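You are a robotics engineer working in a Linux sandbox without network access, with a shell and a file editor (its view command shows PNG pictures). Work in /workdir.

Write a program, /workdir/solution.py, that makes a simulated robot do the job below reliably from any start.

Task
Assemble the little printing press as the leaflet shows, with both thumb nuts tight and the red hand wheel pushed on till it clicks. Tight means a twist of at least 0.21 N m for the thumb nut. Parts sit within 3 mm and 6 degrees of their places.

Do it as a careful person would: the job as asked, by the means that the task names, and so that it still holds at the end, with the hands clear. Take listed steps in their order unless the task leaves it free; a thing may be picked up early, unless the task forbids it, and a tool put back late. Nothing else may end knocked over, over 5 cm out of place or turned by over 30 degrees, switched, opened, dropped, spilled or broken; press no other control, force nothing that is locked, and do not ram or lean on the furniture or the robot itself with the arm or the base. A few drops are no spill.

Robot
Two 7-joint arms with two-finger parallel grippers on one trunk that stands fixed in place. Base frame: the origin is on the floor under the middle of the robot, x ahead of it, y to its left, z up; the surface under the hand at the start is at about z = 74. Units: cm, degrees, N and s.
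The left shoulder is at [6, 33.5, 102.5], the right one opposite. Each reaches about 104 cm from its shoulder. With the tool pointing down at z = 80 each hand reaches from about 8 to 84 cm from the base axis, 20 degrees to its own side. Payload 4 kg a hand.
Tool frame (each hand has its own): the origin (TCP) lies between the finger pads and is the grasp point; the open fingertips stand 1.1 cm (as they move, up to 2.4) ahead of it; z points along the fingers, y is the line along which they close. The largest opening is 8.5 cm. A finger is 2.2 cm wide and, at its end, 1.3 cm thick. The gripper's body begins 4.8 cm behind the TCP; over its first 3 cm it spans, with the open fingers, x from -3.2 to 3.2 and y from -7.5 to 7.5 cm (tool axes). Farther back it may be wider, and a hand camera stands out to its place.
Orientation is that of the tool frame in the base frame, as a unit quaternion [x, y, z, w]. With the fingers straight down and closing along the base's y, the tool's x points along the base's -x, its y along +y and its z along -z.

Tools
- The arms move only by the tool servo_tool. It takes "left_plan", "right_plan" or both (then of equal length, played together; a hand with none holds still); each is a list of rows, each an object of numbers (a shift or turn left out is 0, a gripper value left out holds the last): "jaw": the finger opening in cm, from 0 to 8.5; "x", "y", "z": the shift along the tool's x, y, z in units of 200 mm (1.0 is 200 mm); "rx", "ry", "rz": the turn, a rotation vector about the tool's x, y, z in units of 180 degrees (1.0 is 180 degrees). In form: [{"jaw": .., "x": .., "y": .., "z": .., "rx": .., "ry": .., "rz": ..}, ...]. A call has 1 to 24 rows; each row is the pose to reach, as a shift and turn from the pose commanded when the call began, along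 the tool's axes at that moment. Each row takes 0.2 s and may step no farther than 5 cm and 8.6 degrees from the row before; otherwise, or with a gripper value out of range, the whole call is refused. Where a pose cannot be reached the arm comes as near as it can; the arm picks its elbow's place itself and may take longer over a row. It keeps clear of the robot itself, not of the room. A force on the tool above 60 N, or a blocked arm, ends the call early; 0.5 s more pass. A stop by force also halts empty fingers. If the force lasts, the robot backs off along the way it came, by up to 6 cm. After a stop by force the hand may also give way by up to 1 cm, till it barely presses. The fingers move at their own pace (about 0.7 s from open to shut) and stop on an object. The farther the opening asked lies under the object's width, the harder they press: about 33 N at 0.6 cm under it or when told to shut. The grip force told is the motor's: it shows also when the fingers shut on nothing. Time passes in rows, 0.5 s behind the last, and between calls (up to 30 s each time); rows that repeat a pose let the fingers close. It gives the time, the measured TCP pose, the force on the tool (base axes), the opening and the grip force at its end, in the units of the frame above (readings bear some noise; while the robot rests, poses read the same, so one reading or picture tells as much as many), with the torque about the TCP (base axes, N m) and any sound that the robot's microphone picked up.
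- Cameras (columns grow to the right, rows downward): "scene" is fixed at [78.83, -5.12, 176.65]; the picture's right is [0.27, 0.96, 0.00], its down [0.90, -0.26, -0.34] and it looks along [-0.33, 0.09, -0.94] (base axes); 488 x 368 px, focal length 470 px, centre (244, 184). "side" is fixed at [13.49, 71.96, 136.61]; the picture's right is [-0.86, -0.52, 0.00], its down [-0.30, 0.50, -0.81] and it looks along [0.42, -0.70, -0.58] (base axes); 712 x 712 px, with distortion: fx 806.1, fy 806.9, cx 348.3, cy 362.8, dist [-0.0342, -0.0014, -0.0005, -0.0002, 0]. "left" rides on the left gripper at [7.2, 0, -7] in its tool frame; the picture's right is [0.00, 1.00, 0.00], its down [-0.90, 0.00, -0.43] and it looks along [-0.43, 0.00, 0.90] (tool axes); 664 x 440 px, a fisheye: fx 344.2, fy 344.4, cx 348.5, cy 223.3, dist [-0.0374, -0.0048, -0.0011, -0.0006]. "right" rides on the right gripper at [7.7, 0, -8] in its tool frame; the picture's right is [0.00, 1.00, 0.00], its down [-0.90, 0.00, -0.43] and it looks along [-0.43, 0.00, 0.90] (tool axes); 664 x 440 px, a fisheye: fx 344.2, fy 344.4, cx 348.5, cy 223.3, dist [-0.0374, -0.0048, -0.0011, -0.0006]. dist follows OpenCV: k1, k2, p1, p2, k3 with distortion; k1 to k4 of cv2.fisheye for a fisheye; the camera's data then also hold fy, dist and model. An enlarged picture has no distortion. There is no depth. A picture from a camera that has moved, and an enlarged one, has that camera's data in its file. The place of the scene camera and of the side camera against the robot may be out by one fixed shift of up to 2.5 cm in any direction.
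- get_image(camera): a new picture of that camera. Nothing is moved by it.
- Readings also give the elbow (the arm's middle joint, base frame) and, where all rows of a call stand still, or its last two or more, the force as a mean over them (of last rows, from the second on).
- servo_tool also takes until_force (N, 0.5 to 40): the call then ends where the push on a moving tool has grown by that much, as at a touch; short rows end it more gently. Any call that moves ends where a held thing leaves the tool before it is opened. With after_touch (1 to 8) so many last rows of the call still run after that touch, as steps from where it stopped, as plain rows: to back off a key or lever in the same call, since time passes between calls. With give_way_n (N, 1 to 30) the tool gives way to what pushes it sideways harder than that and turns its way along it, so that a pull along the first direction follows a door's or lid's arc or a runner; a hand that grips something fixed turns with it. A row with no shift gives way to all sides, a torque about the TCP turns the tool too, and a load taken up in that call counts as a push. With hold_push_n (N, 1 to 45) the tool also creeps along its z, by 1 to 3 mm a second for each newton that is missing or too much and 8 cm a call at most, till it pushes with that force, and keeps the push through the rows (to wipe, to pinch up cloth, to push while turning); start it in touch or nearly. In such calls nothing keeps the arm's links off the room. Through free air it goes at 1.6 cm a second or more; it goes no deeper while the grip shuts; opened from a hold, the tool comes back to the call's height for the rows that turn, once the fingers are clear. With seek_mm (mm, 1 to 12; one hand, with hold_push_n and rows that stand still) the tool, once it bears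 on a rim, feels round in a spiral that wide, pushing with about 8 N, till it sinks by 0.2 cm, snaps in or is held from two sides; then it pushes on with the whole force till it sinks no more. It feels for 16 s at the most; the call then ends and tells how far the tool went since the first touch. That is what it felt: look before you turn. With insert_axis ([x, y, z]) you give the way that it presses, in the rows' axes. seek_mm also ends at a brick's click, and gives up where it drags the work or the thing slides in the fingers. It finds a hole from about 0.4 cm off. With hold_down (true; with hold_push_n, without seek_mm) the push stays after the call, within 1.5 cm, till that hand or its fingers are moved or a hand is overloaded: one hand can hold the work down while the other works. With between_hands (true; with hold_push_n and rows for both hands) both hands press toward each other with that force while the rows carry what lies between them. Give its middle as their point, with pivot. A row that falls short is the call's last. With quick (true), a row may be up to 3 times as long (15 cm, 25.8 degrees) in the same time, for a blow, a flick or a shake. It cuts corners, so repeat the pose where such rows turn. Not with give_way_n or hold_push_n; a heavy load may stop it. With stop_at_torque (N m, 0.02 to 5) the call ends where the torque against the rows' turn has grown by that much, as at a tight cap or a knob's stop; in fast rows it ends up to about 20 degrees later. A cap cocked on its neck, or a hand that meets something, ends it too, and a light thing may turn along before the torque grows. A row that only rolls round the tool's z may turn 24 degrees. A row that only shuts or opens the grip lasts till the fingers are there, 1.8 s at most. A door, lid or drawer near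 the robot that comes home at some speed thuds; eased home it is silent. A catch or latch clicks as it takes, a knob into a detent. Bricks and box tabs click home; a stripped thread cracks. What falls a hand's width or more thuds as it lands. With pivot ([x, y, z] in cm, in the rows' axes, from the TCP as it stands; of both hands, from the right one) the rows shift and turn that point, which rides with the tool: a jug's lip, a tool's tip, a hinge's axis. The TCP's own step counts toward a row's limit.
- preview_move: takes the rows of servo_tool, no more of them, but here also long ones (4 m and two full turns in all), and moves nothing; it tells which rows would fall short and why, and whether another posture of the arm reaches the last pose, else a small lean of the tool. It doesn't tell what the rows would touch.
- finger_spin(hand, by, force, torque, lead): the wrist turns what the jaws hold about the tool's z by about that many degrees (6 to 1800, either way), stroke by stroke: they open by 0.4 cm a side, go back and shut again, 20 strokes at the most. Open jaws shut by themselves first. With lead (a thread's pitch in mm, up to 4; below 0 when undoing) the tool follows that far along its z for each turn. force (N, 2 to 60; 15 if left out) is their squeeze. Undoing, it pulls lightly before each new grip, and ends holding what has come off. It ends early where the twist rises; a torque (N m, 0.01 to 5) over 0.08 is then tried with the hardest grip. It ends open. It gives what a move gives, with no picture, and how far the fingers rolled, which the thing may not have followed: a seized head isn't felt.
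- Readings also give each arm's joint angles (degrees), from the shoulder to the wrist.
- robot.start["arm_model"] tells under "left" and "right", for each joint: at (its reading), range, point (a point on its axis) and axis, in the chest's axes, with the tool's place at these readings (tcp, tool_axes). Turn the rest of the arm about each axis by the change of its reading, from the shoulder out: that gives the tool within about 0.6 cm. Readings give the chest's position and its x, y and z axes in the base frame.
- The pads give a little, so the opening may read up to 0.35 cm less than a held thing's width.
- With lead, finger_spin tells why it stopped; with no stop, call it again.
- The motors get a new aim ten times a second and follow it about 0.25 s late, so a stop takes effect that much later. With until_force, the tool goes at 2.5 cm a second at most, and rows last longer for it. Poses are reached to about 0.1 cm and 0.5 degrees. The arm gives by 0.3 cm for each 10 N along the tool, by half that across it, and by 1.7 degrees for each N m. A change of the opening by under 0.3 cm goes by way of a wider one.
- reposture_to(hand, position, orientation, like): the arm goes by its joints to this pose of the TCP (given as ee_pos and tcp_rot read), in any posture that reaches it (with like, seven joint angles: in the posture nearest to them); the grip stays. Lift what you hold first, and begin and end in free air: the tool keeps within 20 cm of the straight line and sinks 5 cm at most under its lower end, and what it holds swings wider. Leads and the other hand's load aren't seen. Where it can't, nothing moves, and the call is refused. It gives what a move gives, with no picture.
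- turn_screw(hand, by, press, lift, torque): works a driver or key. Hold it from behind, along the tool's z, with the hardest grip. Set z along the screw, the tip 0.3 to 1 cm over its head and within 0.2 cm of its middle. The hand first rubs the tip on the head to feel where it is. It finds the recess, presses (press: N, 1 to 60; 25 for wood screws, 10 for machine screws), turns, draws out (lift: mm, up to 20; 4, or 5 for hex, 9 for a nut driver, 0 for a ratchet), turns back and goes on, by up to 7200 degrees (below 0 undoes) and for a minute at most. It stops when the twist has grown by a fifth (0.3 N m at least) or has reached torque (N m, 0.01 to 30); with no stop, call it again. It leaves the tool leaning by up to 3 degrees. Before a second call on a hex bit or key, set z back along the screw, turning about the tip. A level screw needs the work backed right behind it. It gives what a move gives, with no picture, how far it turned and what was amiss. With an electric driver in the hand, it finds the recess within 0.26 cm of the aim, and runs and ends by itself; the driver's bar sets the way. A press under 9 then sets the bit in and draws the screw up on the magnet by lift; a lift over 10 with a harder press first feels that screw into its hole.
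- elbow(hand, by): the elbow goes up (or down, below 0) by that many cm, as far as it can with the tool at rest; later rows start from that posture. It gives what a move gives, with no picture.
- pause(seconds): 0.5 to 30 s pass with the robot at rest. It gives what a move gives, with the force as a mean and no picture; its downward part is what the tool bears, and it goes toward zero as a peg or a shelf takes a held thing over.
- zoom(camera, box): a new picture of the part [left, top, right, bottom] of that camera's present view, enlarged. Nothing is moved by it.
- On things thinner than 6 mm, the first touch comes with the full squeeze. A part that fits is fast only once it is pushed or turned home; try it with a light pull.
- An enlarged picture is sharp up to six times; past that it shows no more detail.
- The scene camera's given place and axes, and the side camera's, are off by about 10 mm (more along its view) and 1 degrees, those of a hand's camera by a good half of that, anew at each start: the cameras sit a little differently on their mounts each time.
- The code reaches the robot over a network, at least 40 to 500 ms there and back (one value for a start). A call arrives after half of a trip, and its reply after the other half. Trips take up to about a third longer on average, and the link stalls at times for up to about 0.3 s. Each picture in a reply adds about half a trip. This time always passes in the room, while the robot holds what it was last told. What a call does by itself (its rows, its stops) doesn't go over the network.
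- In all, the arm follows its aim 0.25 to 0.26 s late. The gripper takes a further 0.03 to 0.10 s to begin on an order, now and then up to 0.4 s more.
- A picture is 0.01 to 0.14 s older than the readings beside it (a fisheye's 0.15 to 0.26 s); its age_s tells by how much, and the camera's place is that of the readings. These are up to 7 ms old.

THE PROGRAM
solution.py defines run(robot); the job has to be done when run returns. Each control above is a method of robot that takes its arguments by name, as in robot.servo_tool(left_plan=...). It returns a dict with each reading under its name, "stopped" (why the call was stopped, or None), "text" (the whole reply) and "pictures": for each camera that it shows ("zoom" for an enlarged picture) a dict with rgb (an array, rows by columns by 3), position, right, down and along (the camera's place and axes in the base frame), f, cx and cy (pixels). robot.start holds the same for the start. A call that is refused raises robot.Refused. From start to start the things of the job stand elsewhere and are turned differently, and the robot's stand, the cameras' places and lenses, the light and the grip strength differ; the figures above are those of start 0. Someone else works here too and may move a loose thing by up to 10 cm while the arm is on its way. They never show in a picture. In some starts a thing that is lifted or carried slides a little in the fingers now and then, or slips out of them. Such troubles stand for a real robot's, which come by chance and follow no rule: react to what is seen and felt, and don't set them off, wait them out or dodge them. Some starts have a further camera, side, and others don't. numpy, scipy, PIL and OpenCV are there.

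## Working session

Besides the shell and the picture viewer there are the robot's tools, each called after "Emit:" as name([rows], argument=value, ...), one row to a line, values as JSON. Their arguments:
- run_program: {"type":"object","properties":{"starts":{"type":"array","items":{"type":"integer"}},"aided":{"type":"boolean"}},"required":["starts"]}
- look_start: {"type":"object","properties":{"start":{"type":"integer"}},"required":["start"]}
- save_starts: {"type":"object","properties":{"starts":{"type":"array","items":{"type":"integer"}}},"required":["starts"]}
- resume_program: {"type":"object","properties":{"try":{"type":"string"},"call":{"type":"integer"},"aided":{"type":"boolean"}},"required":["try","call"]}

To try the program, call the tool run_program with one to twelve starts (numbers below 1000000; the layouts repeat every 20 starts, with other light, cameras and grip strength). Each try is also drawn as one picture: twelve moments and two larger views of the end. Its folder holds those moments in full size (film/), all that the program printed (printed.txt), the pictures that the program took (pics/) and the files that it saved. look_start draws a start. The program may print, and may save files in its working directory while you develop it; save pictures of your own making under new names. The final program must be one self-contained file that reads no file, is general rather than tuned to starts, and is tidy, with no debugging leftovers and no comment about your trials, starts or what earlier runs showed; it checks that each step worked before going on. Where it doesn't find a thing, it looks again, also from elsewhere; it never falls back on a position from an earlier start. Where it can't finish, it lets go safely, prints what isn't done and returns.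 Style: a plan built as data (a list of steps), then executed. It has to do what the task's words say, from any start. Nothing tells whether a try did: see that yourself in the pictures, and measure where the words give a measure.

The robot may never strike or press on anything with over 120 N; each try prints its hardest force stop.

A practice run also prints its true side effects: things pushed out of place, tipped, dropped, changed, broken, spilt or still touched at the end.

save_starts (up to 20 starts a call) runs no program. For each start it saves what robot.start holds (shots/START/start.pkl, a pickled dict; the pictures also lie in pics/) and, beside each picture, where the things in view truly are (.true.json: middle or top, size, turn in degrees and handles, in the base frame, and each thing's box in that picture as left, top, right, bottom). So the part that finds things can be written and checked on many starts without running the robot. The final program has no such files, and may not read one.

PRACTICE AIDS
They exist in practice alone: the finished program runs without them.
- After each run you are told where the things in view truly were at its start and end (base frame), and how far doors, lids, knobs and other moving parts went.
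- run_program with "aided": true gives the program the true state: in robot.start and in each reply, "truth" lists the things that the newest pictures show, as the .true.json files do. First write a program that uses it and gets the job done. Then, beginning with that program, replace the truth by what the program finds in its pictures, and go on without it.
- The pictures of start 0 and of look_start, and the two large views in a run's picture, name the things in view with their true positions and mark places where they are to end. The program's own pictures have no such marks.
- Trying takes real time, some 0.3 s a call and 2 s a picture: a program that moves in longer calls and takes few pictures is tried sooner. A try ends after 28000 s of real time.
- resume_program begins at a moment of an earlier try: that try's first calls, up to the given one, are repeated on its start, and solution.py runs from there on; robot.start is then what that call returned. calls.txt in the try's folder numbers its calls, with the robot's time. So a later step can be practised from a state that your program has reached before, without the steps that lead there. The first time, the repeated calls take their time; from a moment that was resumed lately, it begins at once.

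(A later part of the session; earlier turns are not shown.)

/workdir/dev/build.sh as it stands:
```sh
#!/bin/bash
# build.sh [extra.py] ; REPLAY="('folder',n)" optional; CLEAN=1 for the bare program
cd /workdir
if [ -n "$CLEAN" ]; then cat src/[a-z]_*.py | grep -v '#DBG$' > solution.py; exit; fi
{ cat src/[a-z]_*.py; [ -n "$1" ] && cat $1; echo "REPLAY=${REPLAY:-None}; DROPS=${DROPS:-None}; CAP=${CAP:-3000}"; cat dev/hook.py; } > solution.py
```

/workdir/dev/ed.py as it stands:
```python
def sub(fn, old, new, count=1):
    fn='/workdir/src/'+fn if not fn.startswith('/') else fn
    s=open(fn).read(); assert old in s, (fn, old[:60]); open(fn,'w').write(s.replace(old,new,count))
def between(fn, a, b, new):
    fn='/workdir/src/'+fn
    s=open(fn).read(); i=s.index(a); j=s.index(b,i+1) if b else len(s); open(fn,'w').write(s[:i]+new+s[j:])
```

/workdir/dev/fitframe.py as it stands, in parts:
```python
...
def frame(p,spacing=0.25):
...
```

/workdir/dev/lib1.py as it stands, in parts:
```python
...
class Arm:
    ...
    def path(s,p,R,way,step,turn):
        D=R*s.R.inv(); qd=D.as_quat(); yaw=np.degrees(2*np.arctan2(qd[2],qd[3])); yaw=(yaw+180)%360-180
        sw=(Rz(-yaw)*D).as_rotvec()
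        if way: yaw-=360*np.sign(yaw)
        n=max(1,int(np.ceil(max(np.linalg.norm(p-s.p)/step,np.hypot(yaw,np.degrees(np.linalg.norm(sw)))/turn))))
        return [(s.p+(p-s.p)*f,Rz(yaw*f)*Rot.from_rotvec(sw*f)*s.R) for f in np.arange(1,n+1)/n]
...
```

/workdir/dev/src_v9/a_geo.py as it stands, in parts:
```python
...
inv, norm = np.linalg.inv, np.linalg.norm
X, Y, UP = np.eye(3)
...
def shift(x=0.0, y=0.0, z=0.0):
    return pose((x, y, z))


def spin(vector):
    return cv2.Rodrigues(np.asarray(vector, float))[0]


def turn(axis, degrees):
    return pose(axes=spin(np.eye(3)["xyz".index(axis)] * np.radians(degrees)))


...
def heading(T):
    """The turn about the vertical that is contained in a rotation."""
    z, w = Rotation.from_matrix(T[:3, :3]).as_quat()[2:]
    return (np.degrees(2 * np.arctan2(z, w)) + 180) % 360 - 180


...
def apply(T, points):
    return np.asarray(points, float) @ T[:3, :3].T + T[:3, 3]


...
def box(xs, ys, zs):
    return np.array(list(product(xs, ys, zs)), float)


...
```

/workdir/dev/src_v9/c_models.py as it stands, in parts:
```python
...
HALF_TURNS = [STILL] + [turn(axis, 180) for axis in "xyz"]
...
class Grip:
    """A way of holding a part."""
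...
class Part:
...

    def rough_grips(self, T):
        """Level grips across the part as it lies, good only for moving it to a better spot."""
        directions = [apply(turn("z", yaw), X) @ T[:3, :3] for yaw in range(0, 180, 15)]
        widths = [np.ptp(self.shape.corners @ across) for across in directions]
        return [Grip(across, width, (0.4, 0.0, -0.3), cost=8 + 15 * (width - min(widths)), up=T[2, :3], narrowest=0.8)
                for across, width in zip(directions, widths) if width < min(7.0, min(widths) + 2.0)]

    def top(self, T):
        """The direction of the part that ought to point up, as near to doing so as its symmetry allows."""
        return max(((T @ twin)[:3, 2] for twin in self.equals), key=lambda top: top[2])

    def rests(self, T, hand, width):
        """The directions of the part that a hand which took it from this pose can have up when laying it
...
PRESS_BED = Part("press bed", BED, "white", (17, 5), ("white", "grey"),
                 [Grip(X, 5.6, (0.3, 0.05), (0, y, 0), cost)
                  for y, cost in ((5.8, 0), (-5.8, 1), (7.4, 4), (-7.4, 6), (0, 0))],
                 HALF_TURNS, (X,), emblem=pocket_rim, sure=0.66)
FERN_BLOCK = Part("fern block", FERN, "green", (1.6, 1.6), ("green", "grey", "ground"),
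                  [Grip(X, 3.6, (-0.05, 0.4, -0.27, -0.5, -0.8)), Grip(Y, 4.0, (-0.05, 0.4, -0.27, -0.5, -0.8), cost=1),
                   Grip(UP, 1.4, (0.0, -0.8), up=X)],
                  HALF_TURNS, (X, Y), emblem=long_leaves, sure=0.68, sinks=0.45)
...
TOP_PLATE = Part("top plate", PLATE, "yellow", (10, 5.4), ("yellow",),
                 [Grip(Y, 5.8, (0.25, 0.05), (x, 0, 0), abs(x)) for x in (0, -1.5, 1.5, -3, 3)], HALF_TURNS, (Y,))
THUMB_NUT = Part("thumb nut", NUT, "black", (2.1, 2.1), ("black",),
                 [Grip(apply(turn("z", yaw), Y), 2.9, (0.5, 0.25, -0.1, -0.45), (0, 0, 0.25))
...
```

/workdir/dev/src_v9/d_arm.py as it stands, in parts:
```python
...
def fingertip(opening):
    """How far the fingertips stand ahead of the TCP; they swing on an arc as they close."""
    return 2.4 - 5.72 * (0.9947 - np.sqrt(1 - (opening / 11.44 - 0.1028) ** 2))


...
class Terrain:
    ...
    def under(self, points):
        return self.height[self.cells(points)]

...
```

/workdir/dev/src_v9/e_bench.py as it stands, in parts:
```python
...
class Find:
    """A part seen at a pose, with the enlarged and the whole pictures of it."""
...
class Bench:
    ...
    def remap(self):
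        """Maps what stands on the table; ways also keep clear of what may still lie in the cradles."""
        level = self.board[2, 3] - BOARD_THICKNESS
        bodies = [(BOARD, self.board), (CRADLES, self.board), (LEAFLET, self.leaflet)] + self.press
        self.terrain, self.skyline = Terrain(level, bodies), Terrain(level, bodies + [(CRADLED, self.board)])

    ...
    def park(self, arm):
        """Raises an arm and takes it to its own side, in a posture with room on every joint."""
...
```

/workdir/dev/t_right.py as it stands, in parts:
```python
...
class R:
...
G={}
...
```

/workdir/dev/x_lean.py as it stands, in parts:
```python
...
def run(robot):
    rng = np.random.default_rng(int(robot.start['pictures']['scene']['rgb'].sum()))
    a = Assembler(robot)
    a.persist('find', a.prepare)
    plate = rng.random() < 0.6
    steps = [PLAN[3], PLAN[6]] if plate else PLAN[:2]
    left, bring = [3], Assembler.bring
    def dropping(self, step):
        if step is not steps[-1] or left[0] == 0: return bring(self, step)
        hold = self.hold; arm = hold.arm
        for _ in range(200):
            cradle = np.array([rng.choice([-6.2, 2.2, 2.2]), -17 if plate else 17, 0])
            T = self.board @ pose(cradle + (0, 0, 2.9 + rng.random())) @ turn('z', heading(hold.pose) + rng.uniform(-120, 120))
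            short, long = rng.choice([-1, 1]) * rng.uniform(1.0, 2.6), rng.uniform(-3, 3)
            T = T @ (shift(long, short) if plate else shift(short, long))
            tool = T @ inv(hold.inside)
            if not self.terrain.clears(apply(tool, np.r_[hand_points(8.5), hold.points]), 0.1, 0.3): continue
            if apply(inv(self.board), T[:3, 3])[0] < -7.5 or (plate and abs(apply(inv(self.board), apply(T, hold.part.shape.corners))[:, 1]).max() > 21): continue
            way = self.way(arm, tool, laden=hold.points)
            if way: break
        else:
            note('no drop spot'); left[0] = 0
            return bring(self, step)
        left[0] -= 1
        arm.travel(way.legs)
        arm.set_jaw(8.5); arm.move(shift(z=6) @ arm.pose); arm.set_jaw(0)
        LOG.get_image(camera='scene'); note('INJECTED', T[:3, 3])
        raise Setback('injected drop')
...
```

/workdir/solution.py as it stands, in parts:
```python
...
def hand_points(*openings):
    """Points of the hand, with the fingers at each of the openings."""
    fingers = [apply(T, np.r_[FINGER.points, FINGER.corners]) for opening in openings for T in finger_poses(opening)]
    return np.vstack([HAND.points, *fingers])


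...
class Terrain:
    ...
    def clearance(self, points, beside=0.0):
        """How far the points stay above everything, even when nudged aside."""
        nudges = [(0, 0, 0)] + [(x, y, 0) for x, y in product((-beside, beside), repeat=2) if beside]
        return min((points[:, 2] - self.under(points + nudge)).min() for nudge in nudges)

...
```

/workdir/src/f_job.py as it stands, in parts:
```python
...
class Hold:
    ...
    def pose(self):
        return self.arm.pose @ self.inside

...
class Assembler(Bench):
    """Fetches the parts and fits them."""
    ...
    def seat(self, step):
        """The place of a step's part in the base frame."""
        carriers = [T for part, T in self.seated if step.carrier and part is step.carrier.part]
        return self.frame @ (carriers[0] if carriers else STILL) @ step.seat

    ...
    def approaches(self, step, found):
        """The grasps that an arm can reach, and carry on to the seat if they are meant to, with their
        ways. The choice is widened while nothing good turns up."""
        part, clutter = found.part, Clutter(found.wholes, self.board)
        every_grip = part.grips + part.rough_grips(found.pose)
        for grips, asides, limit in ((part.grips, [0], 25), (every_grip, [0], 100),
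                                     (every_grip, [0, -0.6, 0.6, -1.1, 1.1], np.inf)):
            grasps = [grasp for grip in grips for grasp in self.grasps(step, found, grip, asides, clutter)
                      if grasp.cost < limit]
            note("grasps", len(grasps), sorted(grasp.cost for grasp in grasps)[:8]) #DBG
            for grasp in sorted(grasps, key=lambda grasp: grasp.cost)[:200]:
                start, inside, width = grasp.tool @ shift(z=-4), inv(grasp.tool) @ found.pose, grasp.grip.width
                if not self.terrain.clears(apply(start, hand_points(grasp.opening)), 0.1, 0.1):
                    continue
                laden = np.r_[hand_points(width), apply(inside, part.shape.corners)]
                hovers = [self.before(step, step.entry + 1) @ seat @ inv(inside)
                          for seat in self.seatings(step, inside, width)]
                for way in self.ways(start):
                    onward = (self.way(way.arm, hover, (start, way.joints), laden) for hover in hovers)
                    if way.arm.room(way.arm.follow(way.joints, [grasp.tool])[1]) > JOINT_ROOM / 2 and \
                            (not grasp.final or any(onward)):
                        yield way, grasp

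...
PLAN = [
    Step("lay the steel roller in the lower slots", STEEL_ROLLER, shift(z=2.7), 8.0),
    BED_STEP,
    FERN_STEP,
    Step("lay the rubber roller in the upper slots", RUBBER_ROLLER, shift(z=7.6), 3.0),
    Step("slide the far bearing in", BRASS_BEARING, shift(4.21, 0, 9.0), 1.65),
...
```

```bash
cd /workdir && cat dev/core.py dev/logs.py dev/t_right.py
```

```text
import os,glob,pickle,json,sys
os.environ.setdefault('OPENBLAS_NUM_THREADS','1')
def note(*a): pass
for f in sorted(glob.glob('/workdir/src/[a-z]_*.py')): exec(compile(open(f).read(),f,'exec'))
def draw(view,shape,T,img=None,tol=0.04):
    img=np.ascontiguousarray(view.picture['rgb'][:,:,::-1]).copy() if img is None else img
    P,a,o,c=view.edges(shape,T,0.08)
    for (u,v),oo,g in zip(view.project(P),o,c):
        good=abs(oo)<tol and g>0.25
        cv2.circle(img,(int(u*16),int(v*16)),16,(255,255,0) if good else (255,0,255),-1,cv2.LINE_AA,4)
    return img
def sheet(ims,fn='/tmp/m.png',cols=4,size=None,labels=None):
    ims=[cv2.resize(i,(size,int(size*i.shape[0]/i.shape[1])),interpolation=cv2.INTER_AREA) if size else i.copy() for i in ims]
    h=max(i.shape[0] for i in ims); w=max(i.shape[1] for i in ims)
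    M=np.zeros(((len(ims)+cols-1)//cols*h,cols*w,3),np.uint8)
    for k,i in enumerate(ims):
        if i.ndim==2: i=np.dstack([i]*3)
        M[k//cols*h:k//cols*h+i.shape[0],k%cols*w:k%cols*w+i.shape[1]]=i
        if labels: cv2.putText(M,str(labels[k]),(k%cols*w+3,k//cols*h+14),0,0.5,(255,0,255),1,cv2.LINE_AA)
    cv2.imwrite(fn,M)
class FakeRobot:
    def __init__(s,start): s.start=start
def truth_of(s):
    th={}
    for f in glob.glob(f'/workdir/shots/{s}/pics/*.true.json'):
        for t in json.load(open(f))['things']: th[(t['name'],tuple(t['centre']))]=t
    return list(th.values())
def load_data(folder):
    d=pickle.load(open(folder+'/data.pkl','rb')); B=Bench(FakeRobot(d['start'])); B.frame=d['frame']; A={a.name:a for a in B.arms}
    for n,a in A.items(): a.mount=d['mount'][n]; a.board=d['board'][n]
    def un(p): return View(p['pic'],A[p['hand']],p['tool'],[(FINGER,p['tool']@T) for T in finger_poses(8.5)])
    d['survey']=[un(p) for p in d['survey']]
    for c in d['close']: c['views']=[un(p) for p in c['views']]; c['whole']=un(c['whole'])
    return B,d
def bgr(v): return np.ascontiguousarray(v.picture['rgb'][:,:,::-1])
KIND={'steel roller':STEEL_ROLLER,'press bed':PRESS_BED,'fern printing block':FERN_BLOCK,'rubber roller':RUBBER_ROLLER,'brass bearing':BRASS_BEARING,'top plate':TOP_PLATE,'thumb nut':THUMB_NUT,'red hand wheel':HAND_WHEEL}
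exec(open('/workdir/dev/core.py').read())
def load_log(folder):
    out=[]
    with open(folder+'/log.pkl','rb') as f:
        while True:
            try: out.append(pickle.load(f))
            except EOFError: break
    return out[0] if isinstance(out[0],tuple) else (out[0],out[1:])
def pic_of(log,n):
    name,kw,r=log[n-1]
    c,p=next(iter(r['pictures'].items())) if name=='zoom' else (kw['camera'],r['pictures'][kw['camera']])
    return dict(p,rgb=cv2.imdecode(p['rgb'],1))
def bench_at(folder,n,cls=None):
    """readings as of call n, mounts from the notes"""
    st,log=load_log(folder); B=(cls or Assembler)(type('R',(),dict(start=st,Refused=KeyError))())
    return B,log
def view_at(B,log,n,bodies=()):
    A={a.name:a for a in B.arms}; arm=A[log[n-1][1]['camera']]
    for _,_,r in log[:n]: arm.readings.update(r)
    return arm.view_of(pic_of(log,n),bodies)
import re
def bench_from(folder):
    """An Assembler with mounts refitted from the logged calibration views."""
    B,log=bench_at(folder,0)
    notes=open(folder+'/notes.txt').read().split('\n')
    for arm in B.arms:
        views=[]
        for l in notes:
            m=re.match(r'#(\d+) \S+ calibration (\w+) \S+ \S+ \[(.*?)\] (\S+)',l)
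            if m and m[2]==arm.name and float(m[4])>0.55: views.append(view_at(B,log,int(m[1])))
            m=re.match(r'#(\d+) \S+ calibrated (\w+) \[(.*?)\] \[(.*?)\] \[(.*?)\]',l)
            if m and m[2]==arm.name: p,r,d=[np.array(m[k].split(),float) for k in (3,4,5)]
        arm.mount=arm.stated_mount@pose(d)
        T=fit(FRAME,pose(p,spin(np.radians(r))),views,(0.5,0.4,0.3,0.2,0.12,0.08,0.06),calibrate=True)
        arm.board=np.median([board_colour(v,T) for v in views],axis=0); B.frame=B.board=shift(*T[:3,3])@turn('z',heading(T))
    return B,log,notes
# geometric dry run of the righting logic: python dev/t_right.py seed count [part words]
exec(open('/workdir/dev/core.py').read())
import time
st=pickle.load(open('/workdir/shots/0/start.pkl','rb'))
class R:
    Refused=KeyError; start=st
class V:
    blockers=[]
def setarm(a,T,j):
    a.readings[a.name+'_ee_pos']=T[:3,3]; a.readings[a.name+'_tcp_rot']=Rotation.from_matrix(T[:3,:3]).as_quat(); a.readings[a.name+'_joint angles']=j
def command(a,control,**k):
    if control=='reposture_to':
        T=pose(k['position'],Rotation.from_quat(k['orientation']).as_matrix()); j=np.array(k['like'],float)
        j=a.follow(j,route(a.forward(j)[0],T))[1]; setarm(a,T,j)
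    return dict(stopped=None)
def play(a,poses,jaw=None,**o):
    room,j=a.follow(a.joints,poses); setarm(a,poses[-1],j); a.readings['stopped']=None; return dict(stopped='x' if o.get('until_force')==3 else None)
Arm.command,Arm.play,Arm.look=command,play,lambda a,*x,**k:V()
Arm.set_jaw=lambda a,o:a.readings.__setitem__(a.name+'_finger_gap',o or G['w'])
G={}
fit=lambda shape,T,*a,**k:T
support=lambda *a,**k:1.0
Assembler.measure_hold=lambda s,r=0:V()
Assembler.refit_frame=lambda s,*v:True
_ap=Assembler.approaches
def ap(s,step,found):
    for w,g in _ap(s,step,found):
        G['w']=g.grip.width; G['log'].append(f"{w.arm.name[0]}{'F' if g.final else 'r' if g.grip not in found.part.grips else 'n'} lean{tilt(-g.tool[:3,2]):.0f} c{g.cost:.0f}"); yield w,g
Assembler.approaches=ap
def settle(part,T,level):
    """falls on to the nearest flat side"""
    ups=[apply(tw,u) for tw in part.twins for u in (UP,*part.sides)]
    def ok(u):
        p=unit(T[2,:3]+np.linspace(0,1,15)[:,None]*(u-T[2,:3])); return u@T[2,:3]>.995 or (u@T[2,:3]>0 and (np.diff(-(part.shape.corners@p.T).min(0))<1e-6).all())
    up=max(ups,key=lambda u:u@T[2,:3]+ok(u)); Rm=aligning(T[:3,:3]@up,UP)[:3,:3]@T[:3,:3]
    return pose([*T[:2,3],level-(part.shape.corners@up).min()],Rm)
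rng=np.random.default_rng(int(sys.argv[1]))
for n in range(int(sys.argv[2])):
    steps=[k for k,s in enumerate(PLAN[:10]) if len(sys.argv)<4 or any(w in s.part.name for w in sys.argv[3:])]
    k=rng.choice(steps); step=PLAN[k]; part=step.part
    A=Assembler(R()); A.frame=A.board=shift(rng.uniform(35,50),rng.uniform(-10,15),74.6)@turn('z',rng.uniform(-3,3)); A.leaflet=A.frame@shift(21.4,0,-.6)
    for s in PLAN[:k]: A.seated.append((s.part,inv(A.frame)@A.seat(s)))
    A.remap()
    for a in A.arms: A.park(a)
    while True:
        ups=[UP,*part.sides]+([unit(np.array([-1,0,1.]))] if part is HAND_WHEEL else []); up=ups[rng.integers(len(ups))]
        xy=rng.uniform((-16,-34),(19,34)) if rng.random()<.5 else rng.uniform((-10,-14),(10,14))
        if os.environ.get('PRESS'): xy=rng.uniform((-8,-10),(8,10))
        T=A.frame@shift(*xy)@turn('z',rng.uniform(0,360))@aligning(up,UP)
        pts=apply(T,np.r_[part.shape.points,part.shape.corners]); h=A.terrain.under(pts)
        if np.ptp(h)<.05 and not os.environ.get('PRESS'): T[2,3]+=h.max()-pts[:,2].min(); break
        if os.environ.get('PRESS'):
            level=74.6+rng.choice([0,.7,.7,5.25,5.25,10.85]); T[2,3]+=level-pts[:,2].min(); pts=apply(T,np.r_[part.shape.points,part.shape.corners])
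            solid=lambda p,d:np.any([sh.holds(apply(inv(at),p),d) for sh,at in A.press+[(BOARD,A.board)]],axis=0)
            if not solid(pts,.03).any() and solid(np.array([[*T[:2,3],level-.1]]),0)[0] and A.terrain.under(T[None,:3,3])[0]<level+.2: break
    if os.environ.get('ONLY') and n!=int(os.environ['ONLY']): continue
    t=time.time(); G['log']=[]; rel=(inv(A.frame)@T)[:3,3].round(1); res='LOOP'
    for it in range(8):
        if part.axle=='x': T=part.righted(T,[])
        elif part.emblem is None: T=part.righted(T,[])
        try:
            A.pick(step,Find(part,T,[],[]))
            if A.hold.chances:
                try: A.bring(step); res='ok'; break
                except Setback as e: G['log'].append(str(e))
            T=A.lay_down(); A.last_seen=None; T=settle(part,T,74.6); G['log'].append(f"laid {(inv(A.frame)@T)[:2,3].round()} t{tilt(part.top(T)):.0f}")
        except Setback as e:
            if A.last_seen is not None and 'where it lay' in str(e):
                G['log'].append(f'drag {(A.last_seen-T[:3,3])[:2].round(1)}'); T=pose(A.last_seen,T[:3,:3]); A.last_seen=None
                pts=apply(T,np.r_[part.shape.points,part.shape.corners]); T[2,3]+=min(0,A.terrain.under(T[None,:3,3])[0]-pts[:,2].min()); continue
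            A.last_seen=None; res='FAIL '+str(e); break
    print(n,res,part.name,np.round(up,1),rel,'frame',A.frame[:2,3].round(),'|','; '.join(G['log']),f'{time.time()-t:.0f}s',flush=True)
```

```bash
cd /workdir && cat > dev/t_lean.py <<'E'
# can parts that lean on things be grasped? python dev/t_lean.py seed count [part words]
src=open('/workdir/dev/t_right.py').read(); exec(src[:src.index('rng=np.random')])
from scipy.optimize import minimize
def rest_on(A,part,xy,R0):
    pts=np.r_[part.shape.points,part.shape.corners]
    if part in (PRESS_BED,TOP_PLATE,FERN_BLOCK):
        lo,hi=part.shape.corners.min(0),part.shape.corners.max(0)
        pts=np.r_[pts,box(np.arange(lo[0],hi[0],.25),np.arange(lo[1],hi[1],.25),(lo[2],hi[2]))]
    def h(v):
        p=pts@(spin([*v,0])@R0).T+(*xy,0); return (A.terrain.under(p)-p[:,2]).max()
    v=np.zeros(2); best=h(v)
    for step in (.1,.05,.02,.01):
        while True:
            c=[v+step*np.array([np.cos(a),np.sin(a)]) for a in np.arange(16)*np.pi/8]; hs=[h(x) for x in c]
            if min(hs)>best-1e-3: break
            best,v=min(hs),c[int(np.argmin(hs))]
    return pose((*xy,best),spin([*v,0])@R0),np.degrees(norm(v))
rng=np.random.default_rng(int(sys.argv[1])); out=[]
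for n in range(int(sys.argv[2])):
    steps=[k for k,s in enumerate(PLAN[:10]) if len(sys.argv)<4 or any(w in s.part.name for w in sys.argv[3:])]
    k=rng.choice(steps); step=PLAN[k]; part=step.part
    A=Assembler(R()); A.frame=A.board=shift(rng.uniform(35,50),rng.uniform(-10,15),74.6)@turn('z',rng.uniform(-1,1)); A.leaflet=A.frame@shift(21.4,0,-.6)
    for s in PLAN[:k]: A.seated.append((s.part,inv(A.frame)@A.seat(s)))
    A.remap()
    for a in A.arms: A.park(a)
    for _ in range(300):
        xy=apply(A.frame,(*rng.uniform((-9,-22),(11,22)),0))[:2]
        T,lean=rest_on(A,part,xy,turn('z',rng.uniform(0,360))[:3,:3])
        if 8<lean<55 and apply(T,part.shape.corners)[:,2].min()<75.5: break
    else: continue
    if os.environ.get('ONLY') and n!=int(os.environ['ONLY']): continue
    t=time.time(); G['log']=[]
    w,g=next(A.approaches(step,Find(part,T,[],[])),(None,None))
    print(n,'ok' if w else 'FAIL',part.name,(inv(A.frame)@T)[:3,3].round(1),f'yaw {heading(T):.0f} lean {lean:.0f}',T[2,:2].round(2),G['log'],'' if not w else f'tips {apply(g.tool,(0,0,fingertip(g.grip.width)))[2]-74.6:.1f} w{g.grip.width:.1f}',f'{time.time()-t:.0f}s',flush=True)
E
(timeout 500 python3 dev/t_lean.py 1 40 bed > /tmp/l1.txt 2>&1 &) ; timeout 500 python3 dev/t_lean.py 2 40 plate > /tmp/l2.txt 2>&1; sleep 20; grep -c ok /tmp/l1.txt /tmp/l2.txt; grep -h FAIL /tmp/l1.txt /tmp/l2.txt
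```

```text
/tmp/l1.txt:39
/tmp/l2.txt:34
24 FAIL press bed [-6.6 -6.1  2.7] yaw 34 lean 48 [ 0.74 -0.04] []  2s
8 FAIL top plate [-3.1 18.8  1.6] yaw -78 lean 22 [-0.   -0.37] []  3s
10 FAIL top plate [-8.  -4.9  2.6] yaw 132 lean 28 [-0.3  -0.36] []  2s
12 FAIL top plate [7.5 2.1 2.6] yaw -75 lean 52 [ 0.   -0.79] []  1s
15 FAIL top plate [ 4.9 17.2  1.7] yaw 87 lean 25 [-0.    0.42] []  2s
17 FAIL top plate [ 5.6 18.   1.5] yaw 97 lean 22 [0.   0.37] []  1s
18 FAIL top plate [7.  5.1 2.4] yaw 102 lean 45 [-0.    0.71] []  2s
```

```bash
cd /workdir && python3 - <<'E'
import sys; sys.path.insert(0,'dev')
from ed import *
between('c_models.py','''    def rough_grips(self, T):''','''    def top(self, T):''','''    def rough_grips(self, T):
        """Level grips across the part as it lies, good only for moving it to a better spot."""
        directions = np.array([apply(turn("z", yaw), X) for yaw in range(180)]) @ T[:3, :3]
        widths, up = np.ptp(self.shape.corners @ directions.T, axis=0), T[2, :3]
        centres = [(0, 0, 0)] + [grip.centre for grip in self.grips if norm(grip.centre) > 2]
        for k, centre in product(range(widths.argmin() % 15, 180, 15), centres):
            if widths[k] < min(7.0, widths.min() + 2.0):
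                deepest = min(2.0, ((centre - self.shape.corners) @ up).max() - 0.3)
                yield Grip(directions[k], widths[k], (deepest,) * int(deepest > 0.75) + (0.4, 0.0, -0.3), centre,
                           8 + 15 * (widths[k] - widths.min()) + norm(centre) / 2, up, narrowest=0.8)

''')
sub('f_job.py','every_grip = part.grips + part.rough_grips(found.pose)','every_grip = [*part.grips, *part.rough_grips(found.pose)]')
E
(timeout 500 python3 dev/t_lean.py 1 40 bed > /tmp/l1.txt 2>&1 &) ; timeout 500 python3 dev/t_lean.py 2 40 plate > /tmp/l2.txt 2>&1; sleep 20; grep -c ok /tmp/l1.txt /tmp/l2.txt; grep -h -v "F lean" /tmp/l1.txt /tmp/l2.txt
```

```text
/tmp/l1.txt:40
/tmp/l2.txt:37
3 ok press bed [-7.8  6.2  2.7] yaw -53 lean 46 [0.71 0.07] ['lr lean0 c64'] tips 0.3 w4.8 2s
9 ok press bed [-6.9  5.9  2.9] yaw 137 lean 48 [-0.74 -0.08] ['rr lean0 c66'] tips 0.4 w4.6 2s
15 ok press bed [10.3 -4.3  3.7] yaw 106 lean 34 [0.53 0.2 ] ['rn lean34 c28'] tips 3.4 w5.6 5s
24 ok press bed [-6.6 -6.1  2.7] yaw 34 lean 48 [ 0.74 -0.04] ['rr lean0 c65'] tips 1.0 w4.7 2s
39 ok press bed [ 7.3 18.7  1.6] yaw -121 lean 23 [ 0.39 -0.  ] ['lr lean0 c50'] tips 0.3 w5.6 2s
8 ok top plate [-3.1 18.8  1.6] yaw -78 lean 22 [-0.   -0.37] ['lr lean0 c51'] tips 0.3 w5.8 1s
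10 FAIL top plate [-8.  -4.9  2.6] yaw 132 lean 28 [-0.3  -0.36] []  5s
12 FAIL top plate [7.5 2.1 2.6] yaw -75 lean 52 [ 0.   -0.79] []  5s
15 ok top plate [ 4.9 17.2  1.7] yaw 87 lean 25 [-0.    0.42] ['lr lean0 c52'] tips 0.3 w5.7 1s
17 ok top plate [ 5.6 18.   1.5] yaw 97 lean 22 [0.   0.37] ['lr lean0 c50'] tips 0.3 w5.8 1s
18 FAIL top plate [7.  5.1 2.4] yaw 102 lean 45 [-0.    0.71] []  5s
21 ok top plate [ 4.2 19.   1.8] yaw 127 lean 28 [-0.    0.47] ['lr lean0 c54'] tips 0.3 w5.6 1s
22 ok top plate [  3.4 -15.    2.1] yaw 93 lean 36 [-0.    0.59] ['rr lean0 c56'] tips 0.3 w5.3 2s
34 ok top plate [  3.6 -21.5   1.7] yaw 70 lean 24 [0.02 0.41] ['rr lean0 c50'] tips 0.3 w5.7 1s
38 ok top plate [ 8.6 -2.7  2.9] yaw -135 lean 50 [ 0.06 -0.77] ['lr lean15 c66'] tips 0.7 w4.6 1s
```

```bash
cd /workdir && python3 - <<'E'
import sys; sys.path.insert(0,'dev')
from ed import *
sub('c_models.py','''[Grip(Y, 5.8, (0.25, 0.05), (x, 0, 0), abs(x)) for x in (0, -1.5, 1.5, -3, 3)], HALF_TURNS, (Y,))''',
'''[Grip(Y, 5.8, (0.25, 0.05), (x, 0, 0), abs(x)) for x in (0, -1.5, 1.5, -3, 3)]
                 + [Grip(UP, 1.0, (-0.2, -1.2), (x, 0, 0), 8 + abs(x), Y) for x in (0, -4.3, 4.3)], HALF_TURNS, (Y,))''')
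sub('c_models.py','''                  for y, cost in ((5.8, 0), (-5.8, 1), (7.4, 4), (-7.4, 6), (0, 0))],
''','''                  for y, cost in ((5.8, 0), (-5.8, 1), (7.4, 4), (-7.4, 6), (0, 0))]
                 + [Grip(UP, 1.1, (-0.2, -1.2), (0, y, 0), 8 + abs(y), X) for y in (0, -7.4, 7.4)],
''')
sub('c_models.py','''centres = [(0, 0, 0)] + [grip.centre for grip in self.grips if norm(grip.centre) > 2]''','''centres = sorted({(0, 0, 0), *(grip.centre for grip in self.grips if norm(grip.centre) > 2)})''')
E
(timeout 550 python3 dev/t_lean.py 3 110 bed plate > /tmp/l1.txt 2>&1 &) ; timeout 550 python3 dev/t_lean.py 2 70 plate > /tmp/l2.txt 2>&1; sleep 45; grep -c ok /tmp/l1.txt /tmp/l2.txt; grep -h -v "F lean" /tmp/l1.txt /tmp/l2.txt
```

```text
/tmp/l1.txt:89
/tmp/l2.txt:70
2 ok top plate [ 0.4 12.   2.3] yaw 11 lean 42 [-0.   -0.66] ['lr lean0 c62'] tips 1.9 w5.0 2s
3 ok press bed [ 4.2 19.   2.1] yaw 75 lean 36 [-0.58 -0.  ] ['lr lean0 c59'] tips 0.3 w5.3 3s
11 ok press bed [  1.6 -13.    1.6] yaw -93 lean 23 [ 0.4 -0. ] ['rr lean0 c53'] tips 0.3 w5.6 2s
14 ok press bed [-5.1 19.   2.4] yaw 88 lean 39 [-0.63 -0.02] ['lr lean0 c59'] tips 2.4 w5.1 3s
16 ok top plate [-0.7 15.3  1.7] yaw 85 lean 23 [ 0.01 -0.4 ] ['lr lean0 c51'] tips 0.3 w5.8 2s
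19 ok top plate [ 3.3 12.6  1.6] yaw 173 lean 22 [ 0.   -0.38] ['lr lean0 c52'] tips 1.2 w5.8 2s
20 ok press bed [  5.4 -18.6   1.8] yaw -48 lean 27 [-0.45 -0.  ] ['rr lean0 c54'] tips 0.3 w5.5 2s
22 ok top plate [ 5.3 10.5  2.5] yaw 162 lean 47 [-0.    0.73] ['lr lean0 c64'] tips 0.5 w4.8 2s
25 ok press bed [ 1.  18.8  2.1] yaw -33 lean 37 [ 0.6 -0. ] ['lr lean0 c59'] tips 0.3 w5.2 2s
33 ok press bed [ 5.  -9.   2.1] yaw 117 lean 36 [0.59 0.  ] ['rr lean0 c59'] tips 0.3 w5.2 2s
35 ok press bed [  0.4 -10.    5.5] yaw -149 lean 38 [ 0.47 -0.41] ['rn lean30 c29'] tips 3.1 w5.6 6s
36 ok top plate [ -6.5 -12.6   2.2] yaw -101 lean 32 [0.04 0.54] ['rr lean0 c54'] tips 0.3 w5.5 2s
42 ok press bed [ 4.6 13.8  1.9] yaw 87 lean 30 [0.49 0.  ] ['lr lean0 c54'] tips 1.5 w5.5 2s
46 ok press bed [ 3.2 -8.7  3.2] yaw -77 lean 54 [-0.81  0.06] ['rr lean0 c68'] tips 1.5 w4.2 2s
49 ok top plate [ 5.  -9.6  2.5] yaw -127 lean 48 [-0.   -0.74] ['lr lean0 c65'] tips 2.1 w4.7 2s
53 ok press bed [ 5.7 19.2  1.6] yaw -7 lean 23 [-0.39 -0.  ] ['lr lean0 c52'] tips 0.3 w5.6 2s
55 ok press bed [  3.6 -10.5   3.8] yaw 24 lean 22 [0.2  0.31] ['rn lean22 c27'] tips 3.5 w5.6 2s
58 ok press bed [7.4 3.8 2. ] yaw -178 lean 33 [0.54 0.  ] ['lr lean0 c58'] tips 0.3 w5.4 2s
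59 ok press bed [  3.1 -19.5   2.1] yaw -43 lean 36 [-0.58 -0.  ] ['rr lean0 c59'] tips 0.3 w5.2 2s
63 ok top plate [  0.6 -14.    1.9] yaw 1 lean 29 [-0.   -0.49] ['rr lean0 c56'] tips 1.5 w5.6 2s
65 ok press bed [ -3.3 -14.9   2.4] yaw -91 lean 34 [0.56 0.02] ['rr lean0 c55'] tips 0.5 w5.3 3s
69 ok press bed [ -5.4 -10.    3.7] yaw -44 lean 21 [-0.    0.36] ['ln lean21 c27'] tips 3.4 w5.6 2s
76 ok press bed [ 3.7 19.4  2. ] yaw -100 lean 34 [ 0.56 -0.  ] ['lr lean0 c58'] tips 0.3 w5.3 2s
77 ok press bed [-2.5 10.6  3.5] yaw 123 lean 42 [-0.66 -0.14] ['rn lean42 c29'] tips 3.2 w5.6 2s
83 ok top plate [9.5 3.8 3. ] yaw 158 lean 52 [0.07 0.78] ['lr lean0 c65'] tips 2.6 w4.4 2s
86 ok press bed [ 4.5 21.2  1.7] yaw 1 lean 25 [-0.43 -0.  ] ['lr lean0 c51'] tips 0.3 w5.7 2s
8 ok top plate [-3.1 18.8  1.6] yaw -78 lean 22 [-0.   -0.37] ['lr lean0 c51'] tips 0.3 w5.8 2s
10 ok top plate [-8.  -4.9  2.6] yaw 132 lean 28 [-0.3  -0.36] ['lr lean15 c67'] tips 0.7 w5.8 9s
12 ok top plate [7.5 2.1 2.6] yaw -75 lean 52 [ 0.   -0.79] ['rr lean15 c86'] tips 2.3 w4.4 7s
15 ok top plate [ 4.9 17.2  1.7] yaw 87 lean 25 [-0.    0.42] ['lr lean0 c52'] tips 0.3 w5.7 2s
17 ok top plate [ 5.6 18.   1.5] yaw 97 lean 22 [0.   0.37] ['lr lean0 c50'] tips 0.3 w5.8 2s
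18 ok top plate [7.  5.1 2.4] yaw 102 lean 45 [-0.    0.71] ['rn lean60 c83'] tips 3.0 w1.0 2s
21 ok top plate [ 4.2 19.   1.8] yaw 127 lean 28 [-0.    0.47] ['lr lean0 c54'] tips 0.3 w5.6 2s
22 ok top plate [  3.4 -15.    2.1] yaw 93 lean 36 [-0.    0.59] ['rr lean0 c56'] tips 0.3 w5.3 3s
34 ok top plate [  3.6 -21.5   1.7] yaw 70 lean 24 [0.02 0.41] ['rr lean0 c50'] tips 0.3 w5.7 2s
38 ok top plate [ 8.6 -2.7  2.9] yaw -135 lean 50 [ 0.06 -0.77] ['rr lean0 c65'] tips 0.6 w4.6 2s
41 ok top plate [  3.9 -20.9   1.6] yaw 31 lean 22 [0.   0.38] ['rr lean0 c51'] tips 0.3 w5.8 2s
42 ok top plate [ 5.2 10.2  2.4] yaw 101 lean 46 [0.   0.72] ['lr lean0 c62'] tips 0.4 w4.8 2s
44 ok top plate [ 4.1 12.8  1.9] yaw 14 lean 29 [-0.   -0.49] ['lr lean0 c54'] tips 0.3 w5.6 2s
51 ok top plate [-6.1 14.3  1.9] yaw 173 lean 31 [-0.   -0.52] ['lr lean0 c55'] tips 0.3 w5.6 2s
55 ok top plate [  1.3 -19.1   2.1] yaw -10 lean 36 [-0.    0.59] ['rr lean0 c58'] tips 0.3 w5.3 2s
58 ok top plate [ -5.4 -13.    1.6] yaw -25 lean 23 [-0.  -0.4] ['rr lean0 c52'] tips 1.2 w5.8 2s
59 ok top plate [6.5 7.5 2.4] yaw 125 lean 46 [0.   0.72] ['rr lean45 c69'] tips 2.4 w4.8 2s
62 ok top plate [-1.  18.   1.7] yaw 111 lean 25 [-0.   -0.43] ['lr lean0 c53'] tips 0.3 w5.7 2s
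63 ok top plate [ -2.6 -13.6   1.8] yaw -5 lean 26 [ 0.02 -0.44] ['lr lean15 c59'] tips 2.0 w5.7 2s
66 ok top plate [  3.6 -12.5   2. ] yaw 20 lean 12 [-0.06 -0.21] ['rr lean0 c46'] tips 0.9 w5.9 2s
```

```bash
cd /workdir && python3 - <<'E'
import sys; sys.path.insert(0,'dev')
from ed import *
between('c_models.py','''    def rough_grips(self, T):''','''    def top(self, T):''','''    def rough_grips(self, T):
        """Level grips across the part as it lies, good only for moving it to a better spot. Narrow
        and deep ones cost least, as the others may tip it over."""
        directions = np.array([apply(turn("z", yaw), X) for yaw in range(180)]) @ T[:3, :3]
        widths, up = np.ptp(self.shape.corners @ directions.T, axis=0), T[2, :3]
        centres = sorted({(0, 0, 0), *(grip.centre for grip in self.grips if norm(grip.centre) > 2)})
        for k, centre in product(range(widths.argmin() % 15, 180, 15), centres):
            deepest = np.clip(((centre - self.shape.corners) @ up).max() - 0.3, 0.4, 2.0)
            cost = 8 + 15 * (widths[k] - widths.min()) + norm(centre) / 2
            if widths[k] < min(7.0, widths.min() + 2.0):
                yield from (Grip(directions[k], widths[k], (depth,), centre, cost + 4 * (deepest - depth), up, 0.8)
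                            for depth in sorted({deepest, 0.4, 0.0, -0.3}))

''')
E
sed -i 's/T=A.lay_down(); A.last_seen=None;/h=A.hold; lg=A.let_go; A.let_go=lambda *a: G.__setitem__("T",lg(*a)); A.lay_down(); del A.let_go; T=G["T"]; A.last_seen=None;/' dev/t_right.py
(timeout 400 python3 dev/t_lean.py 5 70 nut bearing fern wheel roller > /tmp/l1.txt 2>&1 &) ; timeout 400 python3 dev/t_lean.py 2 45 plate > /tmp/l2.txt 2>&1; sleep 100; grep -c ok /tmp/l1.txt /tmp/l2.txt; grep -h -v "F lean" /tmp/l1.txt /tmp/l2.txt
```

```text
/tmp/l1.txt:85
/tmp/l2.txt:45
8 ok top plate [-3.1 18.8  1.6] yaw -78 lean 22 [-0.   -0.37] ['lr lean0 c51'] tips 0.3 w5.8 3s
10 ok top plate [-8.  -4.9  2.6] yaw 132 lean 28 [-0.3  -0.36] ['lr lean15 c71'] tips 0.7 w5.8 12s
12 ok top plate [7.5 2.1 2.6] yaw -75 lean 52 [ 0.   -0.79] ['rr lean15 c92'] tips 2.3 w4.4 7s
15 ok top plate [ 4.9 17.2  1.7] yaw 87 lean 25 [-0.    0.42] ['lr lean0 c52'] tips 0.3 w5.7 2s
17 ok top plate [ 5.6 18.   1.5] yaw 97 lean 22 [0.   0.37] ['lr lean0 c50'] tips 0.3 w5.8 2s
18 ok top plate [7.  5.1 2.4] yaw 102 lean 45 [-0.    0.71] ['rn lean60 c83'] tips 3.0 w1.0 1s
21 ok top plate [ 4.2 19.   1.8] yaw 127 lean 28 [-0.    0.47] ['lr lean0 c54'] tips 0.3 w5.6 2s
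22 ok top plate [  3.4 -15.    2.1] yaw 93 lean 36 [-0.    0.59] ['rr lean0 c56'] tips 0.3 w5.3 2s
34 ok top plate [  3.6 -21.5   1.7] yaw 70 lean 24 [0.02 0.41] ['rr lean0 c50'] tips 0.3 w5.7 1s
38 ok top plate [ 8.6 -2.7  2.9] yaw -135 lean 50 [ 0.06 -0.77] ['rr lean0 c65'] tips 0.6 w4.6 1s
41 ok top plate [  3.9 -20.9   1.6] yaw 31 lean 22 [0.   0.38] ['rr lean0 c51'] tips 0.3 w5.8 2s
42 ok top plate [ 5.2 10.2  2.4] yaw 101 lean 46 [0.   0.72] ['lr lean0 c62'] tips 0.4 w4.8 2s
44 ok top plate [ 4.1 12.8  1.9] yaw 14 lean 29 [-0.   -0.49] ['lr lean0 c54'] tips 0.3 w5.6 1sgrep: /tmp/l1.txt: binary file matches
```

```bash
cd /workdir && pkill -f t_lean; grep -a -c FAIL /tmp/l1.txt; grep -a -v "F lean" /tmp/l1.txt | tr -d '\000' | grep -a -E 'nut|bearing|fern|wheel|roller' | cut -c1-130 | head -30; (timeout 300 python3 dev/t_right.py 11 24 > /tmp/r1.txt 2>&1 &); timeout 300 python3 dev/t_right.py 12 16 plate bed > /tmp/r2.txt 2>&1; sleep 15; cut -c1-190 /tmp/r2.txt; grep -v ' ok ' /tmp/r1.txt; wc -l /tmp/r1.txt
```

```text
0
3 ok bearing [ -8.1 -21.3   1.1] yaw 89 lean 53 [-0.8 -0. ] ['ln lean38 c30'] tips 1.0 w2.0 5s
7 ok steel roller [-3.8 -8.6  2.3] yaw -174 lean 40 [-0.08 -0.64] ['lr lean30 c86'] tips 2.3 w4.1 1s
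13 ok thumb nut [-5.  -5.2  2.1] yaw -174 lean 48 [-0.25 -0.7 ] ['lr lean60 c74'] tips 2.1 w3.1 4s
20 ok bearing [  3.7 -16.    1.4] yaw -70 lean 51 [-0.59 -0.51] ['rn lean31 c33'] tips 1.7 w2.0 2s
21 ok bearing [-6.6 -1.7  1.4] yaw -164 lean 50 [-0.5  -0.59] ['lr lean15 c92'] tips 1.4 w3.0 10s
25 ok bearing [-6.6  5.9  1.2] yaw 1 lean 37 [ 0.6  -0.01] ['rn lean22 c27'] tips 0.9 w2.0 3s
32 ok bearing [ 6.2 -9.9  1.1] yaw -39 lean 29 [-0.47  0.13] ['rn lean15 c27'] tips 0.7 w2.0 2s
45 ok fern block [ -7.9 -20.    1.9] yaw -9 lean 54 [0.81 0.03] ['ln lean24 c29'] tips 2.0 w4.0 3s
47 ok steel roller [ 4.7 17.8  1.9] yaw -60 lean 11 [-0.19 -0.03] ['lr lean0 c42'] tips 2.2 w2.8 1s
49 ok bearing [-3.3 10.5  1. ] yaw 99 lean 12 [-0.2 -0. ] ['ln lean3 c27'] tips 0.9 w2.0 2s
52 ok bearing [ -7.7 -21.6   1.2] yaw -149 lean 49 [-0.75 -0.  ] ['lr lean0 c68'] tips 0.4 w2.3 2s
53 ok rubber roller [ 6.3 -7.7  2.9] yaw -62 lean 49 [-0.49  0.58] ['lr lean0 c63'] tips 0.9 w2.8 1s
54 ok steel roller [1.2 8.4 4.5] yaw -157 lean 47 [ 0.73 -0.01] ['ln lean13 c30'] tips 4.7 w2.8 1s
59 ok fern block [ 6.3 -5.3  1.4] yaw 128 lean 15 [0.15 0.22] ['rn lean40 c37'] tips 1.8 w4.0 3s
68 ok steel roller [-2.7 19.4  1.9] yaw 40 lean 29 [-0.17  0.46] ['ln lean28 c36'] tips 1.5 w2.8 1s
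69 ok bearing [ 1.7 10.6  0.9] yaw 82 lean 13 [-0.23 -0.01] ['ln lean13 c26'] tips 0.6 w2.0 2s
0 ok top plate [0. 1. 0.] [  7.6 -12.2   2.9] frame [49. -5.] | rn lean15 c71; laid [ 10. -24.] t0; rF lean0 c0 4s
1 ok press bed [1. 0. 0.] [ 7.6 12.9  2.8] frame [48.  0.] | ln lean15 c71; laid [10. 28.] t0; lF lean0 c1 3s
2 ok press bed [1. 0. 0.] [  2.2 -25.7   2.8] frame [48.  7.] | rn lean15 c71; laid [  8. -30.] t0; rF lean0 c1 5s
3 ok top plate [0. 0. 1.] [-15.8 -29.2  -0.1] frame [48.  2.] | rr lean15 c50; laid [  4. -30.] t0; rF lean0 c0 9s
4 ok press bed [1. 0. 0.] [ 10.3 -20.9   2.8] frame [49. -9.] | rn lean15 c71; laid [ 10. -30.] t0; rF lean0 c1 5s
5 ok press bed [1. 0. 0.] [11.5 -3.1  2.8] frame [36. -5.] | rn lean15 c71; laid [ 12. -30.] t0; rF lean0 c1 5s
6 ok press bed [1. 0. 0.] [-1.1 28.3  2.8] frame [47. -4.] | ln lean15 c71; laid [-2. 32.] t0; lF lean0 c1 5s
7 ok top plate [0. 1. 0.] [16.7 15.   2.9] frame [35. -6.] | ln lean15 c71; laid [12. 24.] t0; lF lean0 c0 6s
8 ok press bed [1. 0. 0.] [ 5.8 14.6  2.8] frame [47. 11.] | ln lean15 c71; laid [10. 28.] t0; lF lean0 c1 6s
9 ok press bed [1. 0. 0.] [-14.4   5.4   2.2] frame [48. 13.] | ln lean15 c71; laid [14. 32.] t0; lF lean0 c1 8s
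10 ok top plate [0. 1. 0.] [ 15.  -27.1   2.9] frame [37. 14.] | rn lean15 c71; laid [ 12. -28.] t0; rF lean0 c0 5s
11 ok top plate [0. 0. 1.] [ 11.3 -26.8   0.5] frame [43. -2.] | rF lean0 c0 1s
12 ok top plate [0. 1. 0.] [ 14.  -14.    2.9] frame [49.  9.] | rn lean15 c71; laid [ 12. -26.] t0; rF lean0 c0 5s
13 ok press bed [1. 0. 0.] [ 9.5 13.7  2.8] frame [48. -3.] | ln lean15 c71; laid [10. 28.] t0; lF lean0 c1 4s
14 ok top plate [0. 1. 0.] [-2.3 30.5  2.9] frame [44. -4.] | ln lean15 c71; laid [ 6. 30.] t0; lF lean0 c0 10s
15 ok press bed [1. 0. 0.] [ 11.3 -29.2   2.8] frame [ 36. -10.] | rn lean15 c71; laid [  8. -30.] t0; rF lean0 c1 5s
20 FAIL the steel roller cannot be grasped where it lies steel roller [0. 0. 1.] [-0.8 -0.7  2.1] frame [41. -7.] |  4s
24 /tmp/r1.txt
```

```bash
cd /workdir && python3 - <<'E'
import sys; sys.path.insert(0,'dev')
from ed import *
sub('/workdir/dev/x_lean.py','''            tool = T @ inv(hold.inside)
''','''            if by_frame:
                T = self.board @ shift(rng.uniform(-5, 8), rng.uniform(-12, 12)) @ turn('z', heading(hold.pose) + rng.uniform(-120, 120))
                if self.terrain.under(T[None, :3, 3])[0] > 76.5: continue
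                T[2, 3] += 0.3 - self.terrain.clearance(apply(T @ inv(hold.inside), np.r_[hand_points(8.5), hold.points]), 0.3)
                if T[2, 3] < 78: continue
            tool = T @ inv(hold.inside)
''')
sub('/workdir/dev/x_lean.py','''        for _ in range(200):''','''        by_frame = rng.random() < 0.4
        for _ in range(200):''')
sub('/workdir/dev/x_lean.py','plate = rng.random() < 0.6','plate = rng.random() < 0.5')
sub('/workdir/dev/x_lean.py','left, bring = [3]','left, bring = [4]')
E
CLEAN=1 dev/build.sh && python3 dev/lint.py; CAP=2500 dev/build.sh dev/x_lean.py && python3 -c "import ast;ast.parse(open('solution.py').read())"
```

```text
no docstring: pose(4) camera_pose(3) sample(4) rod(3) shown(3) cost(5)
1991 lines
```

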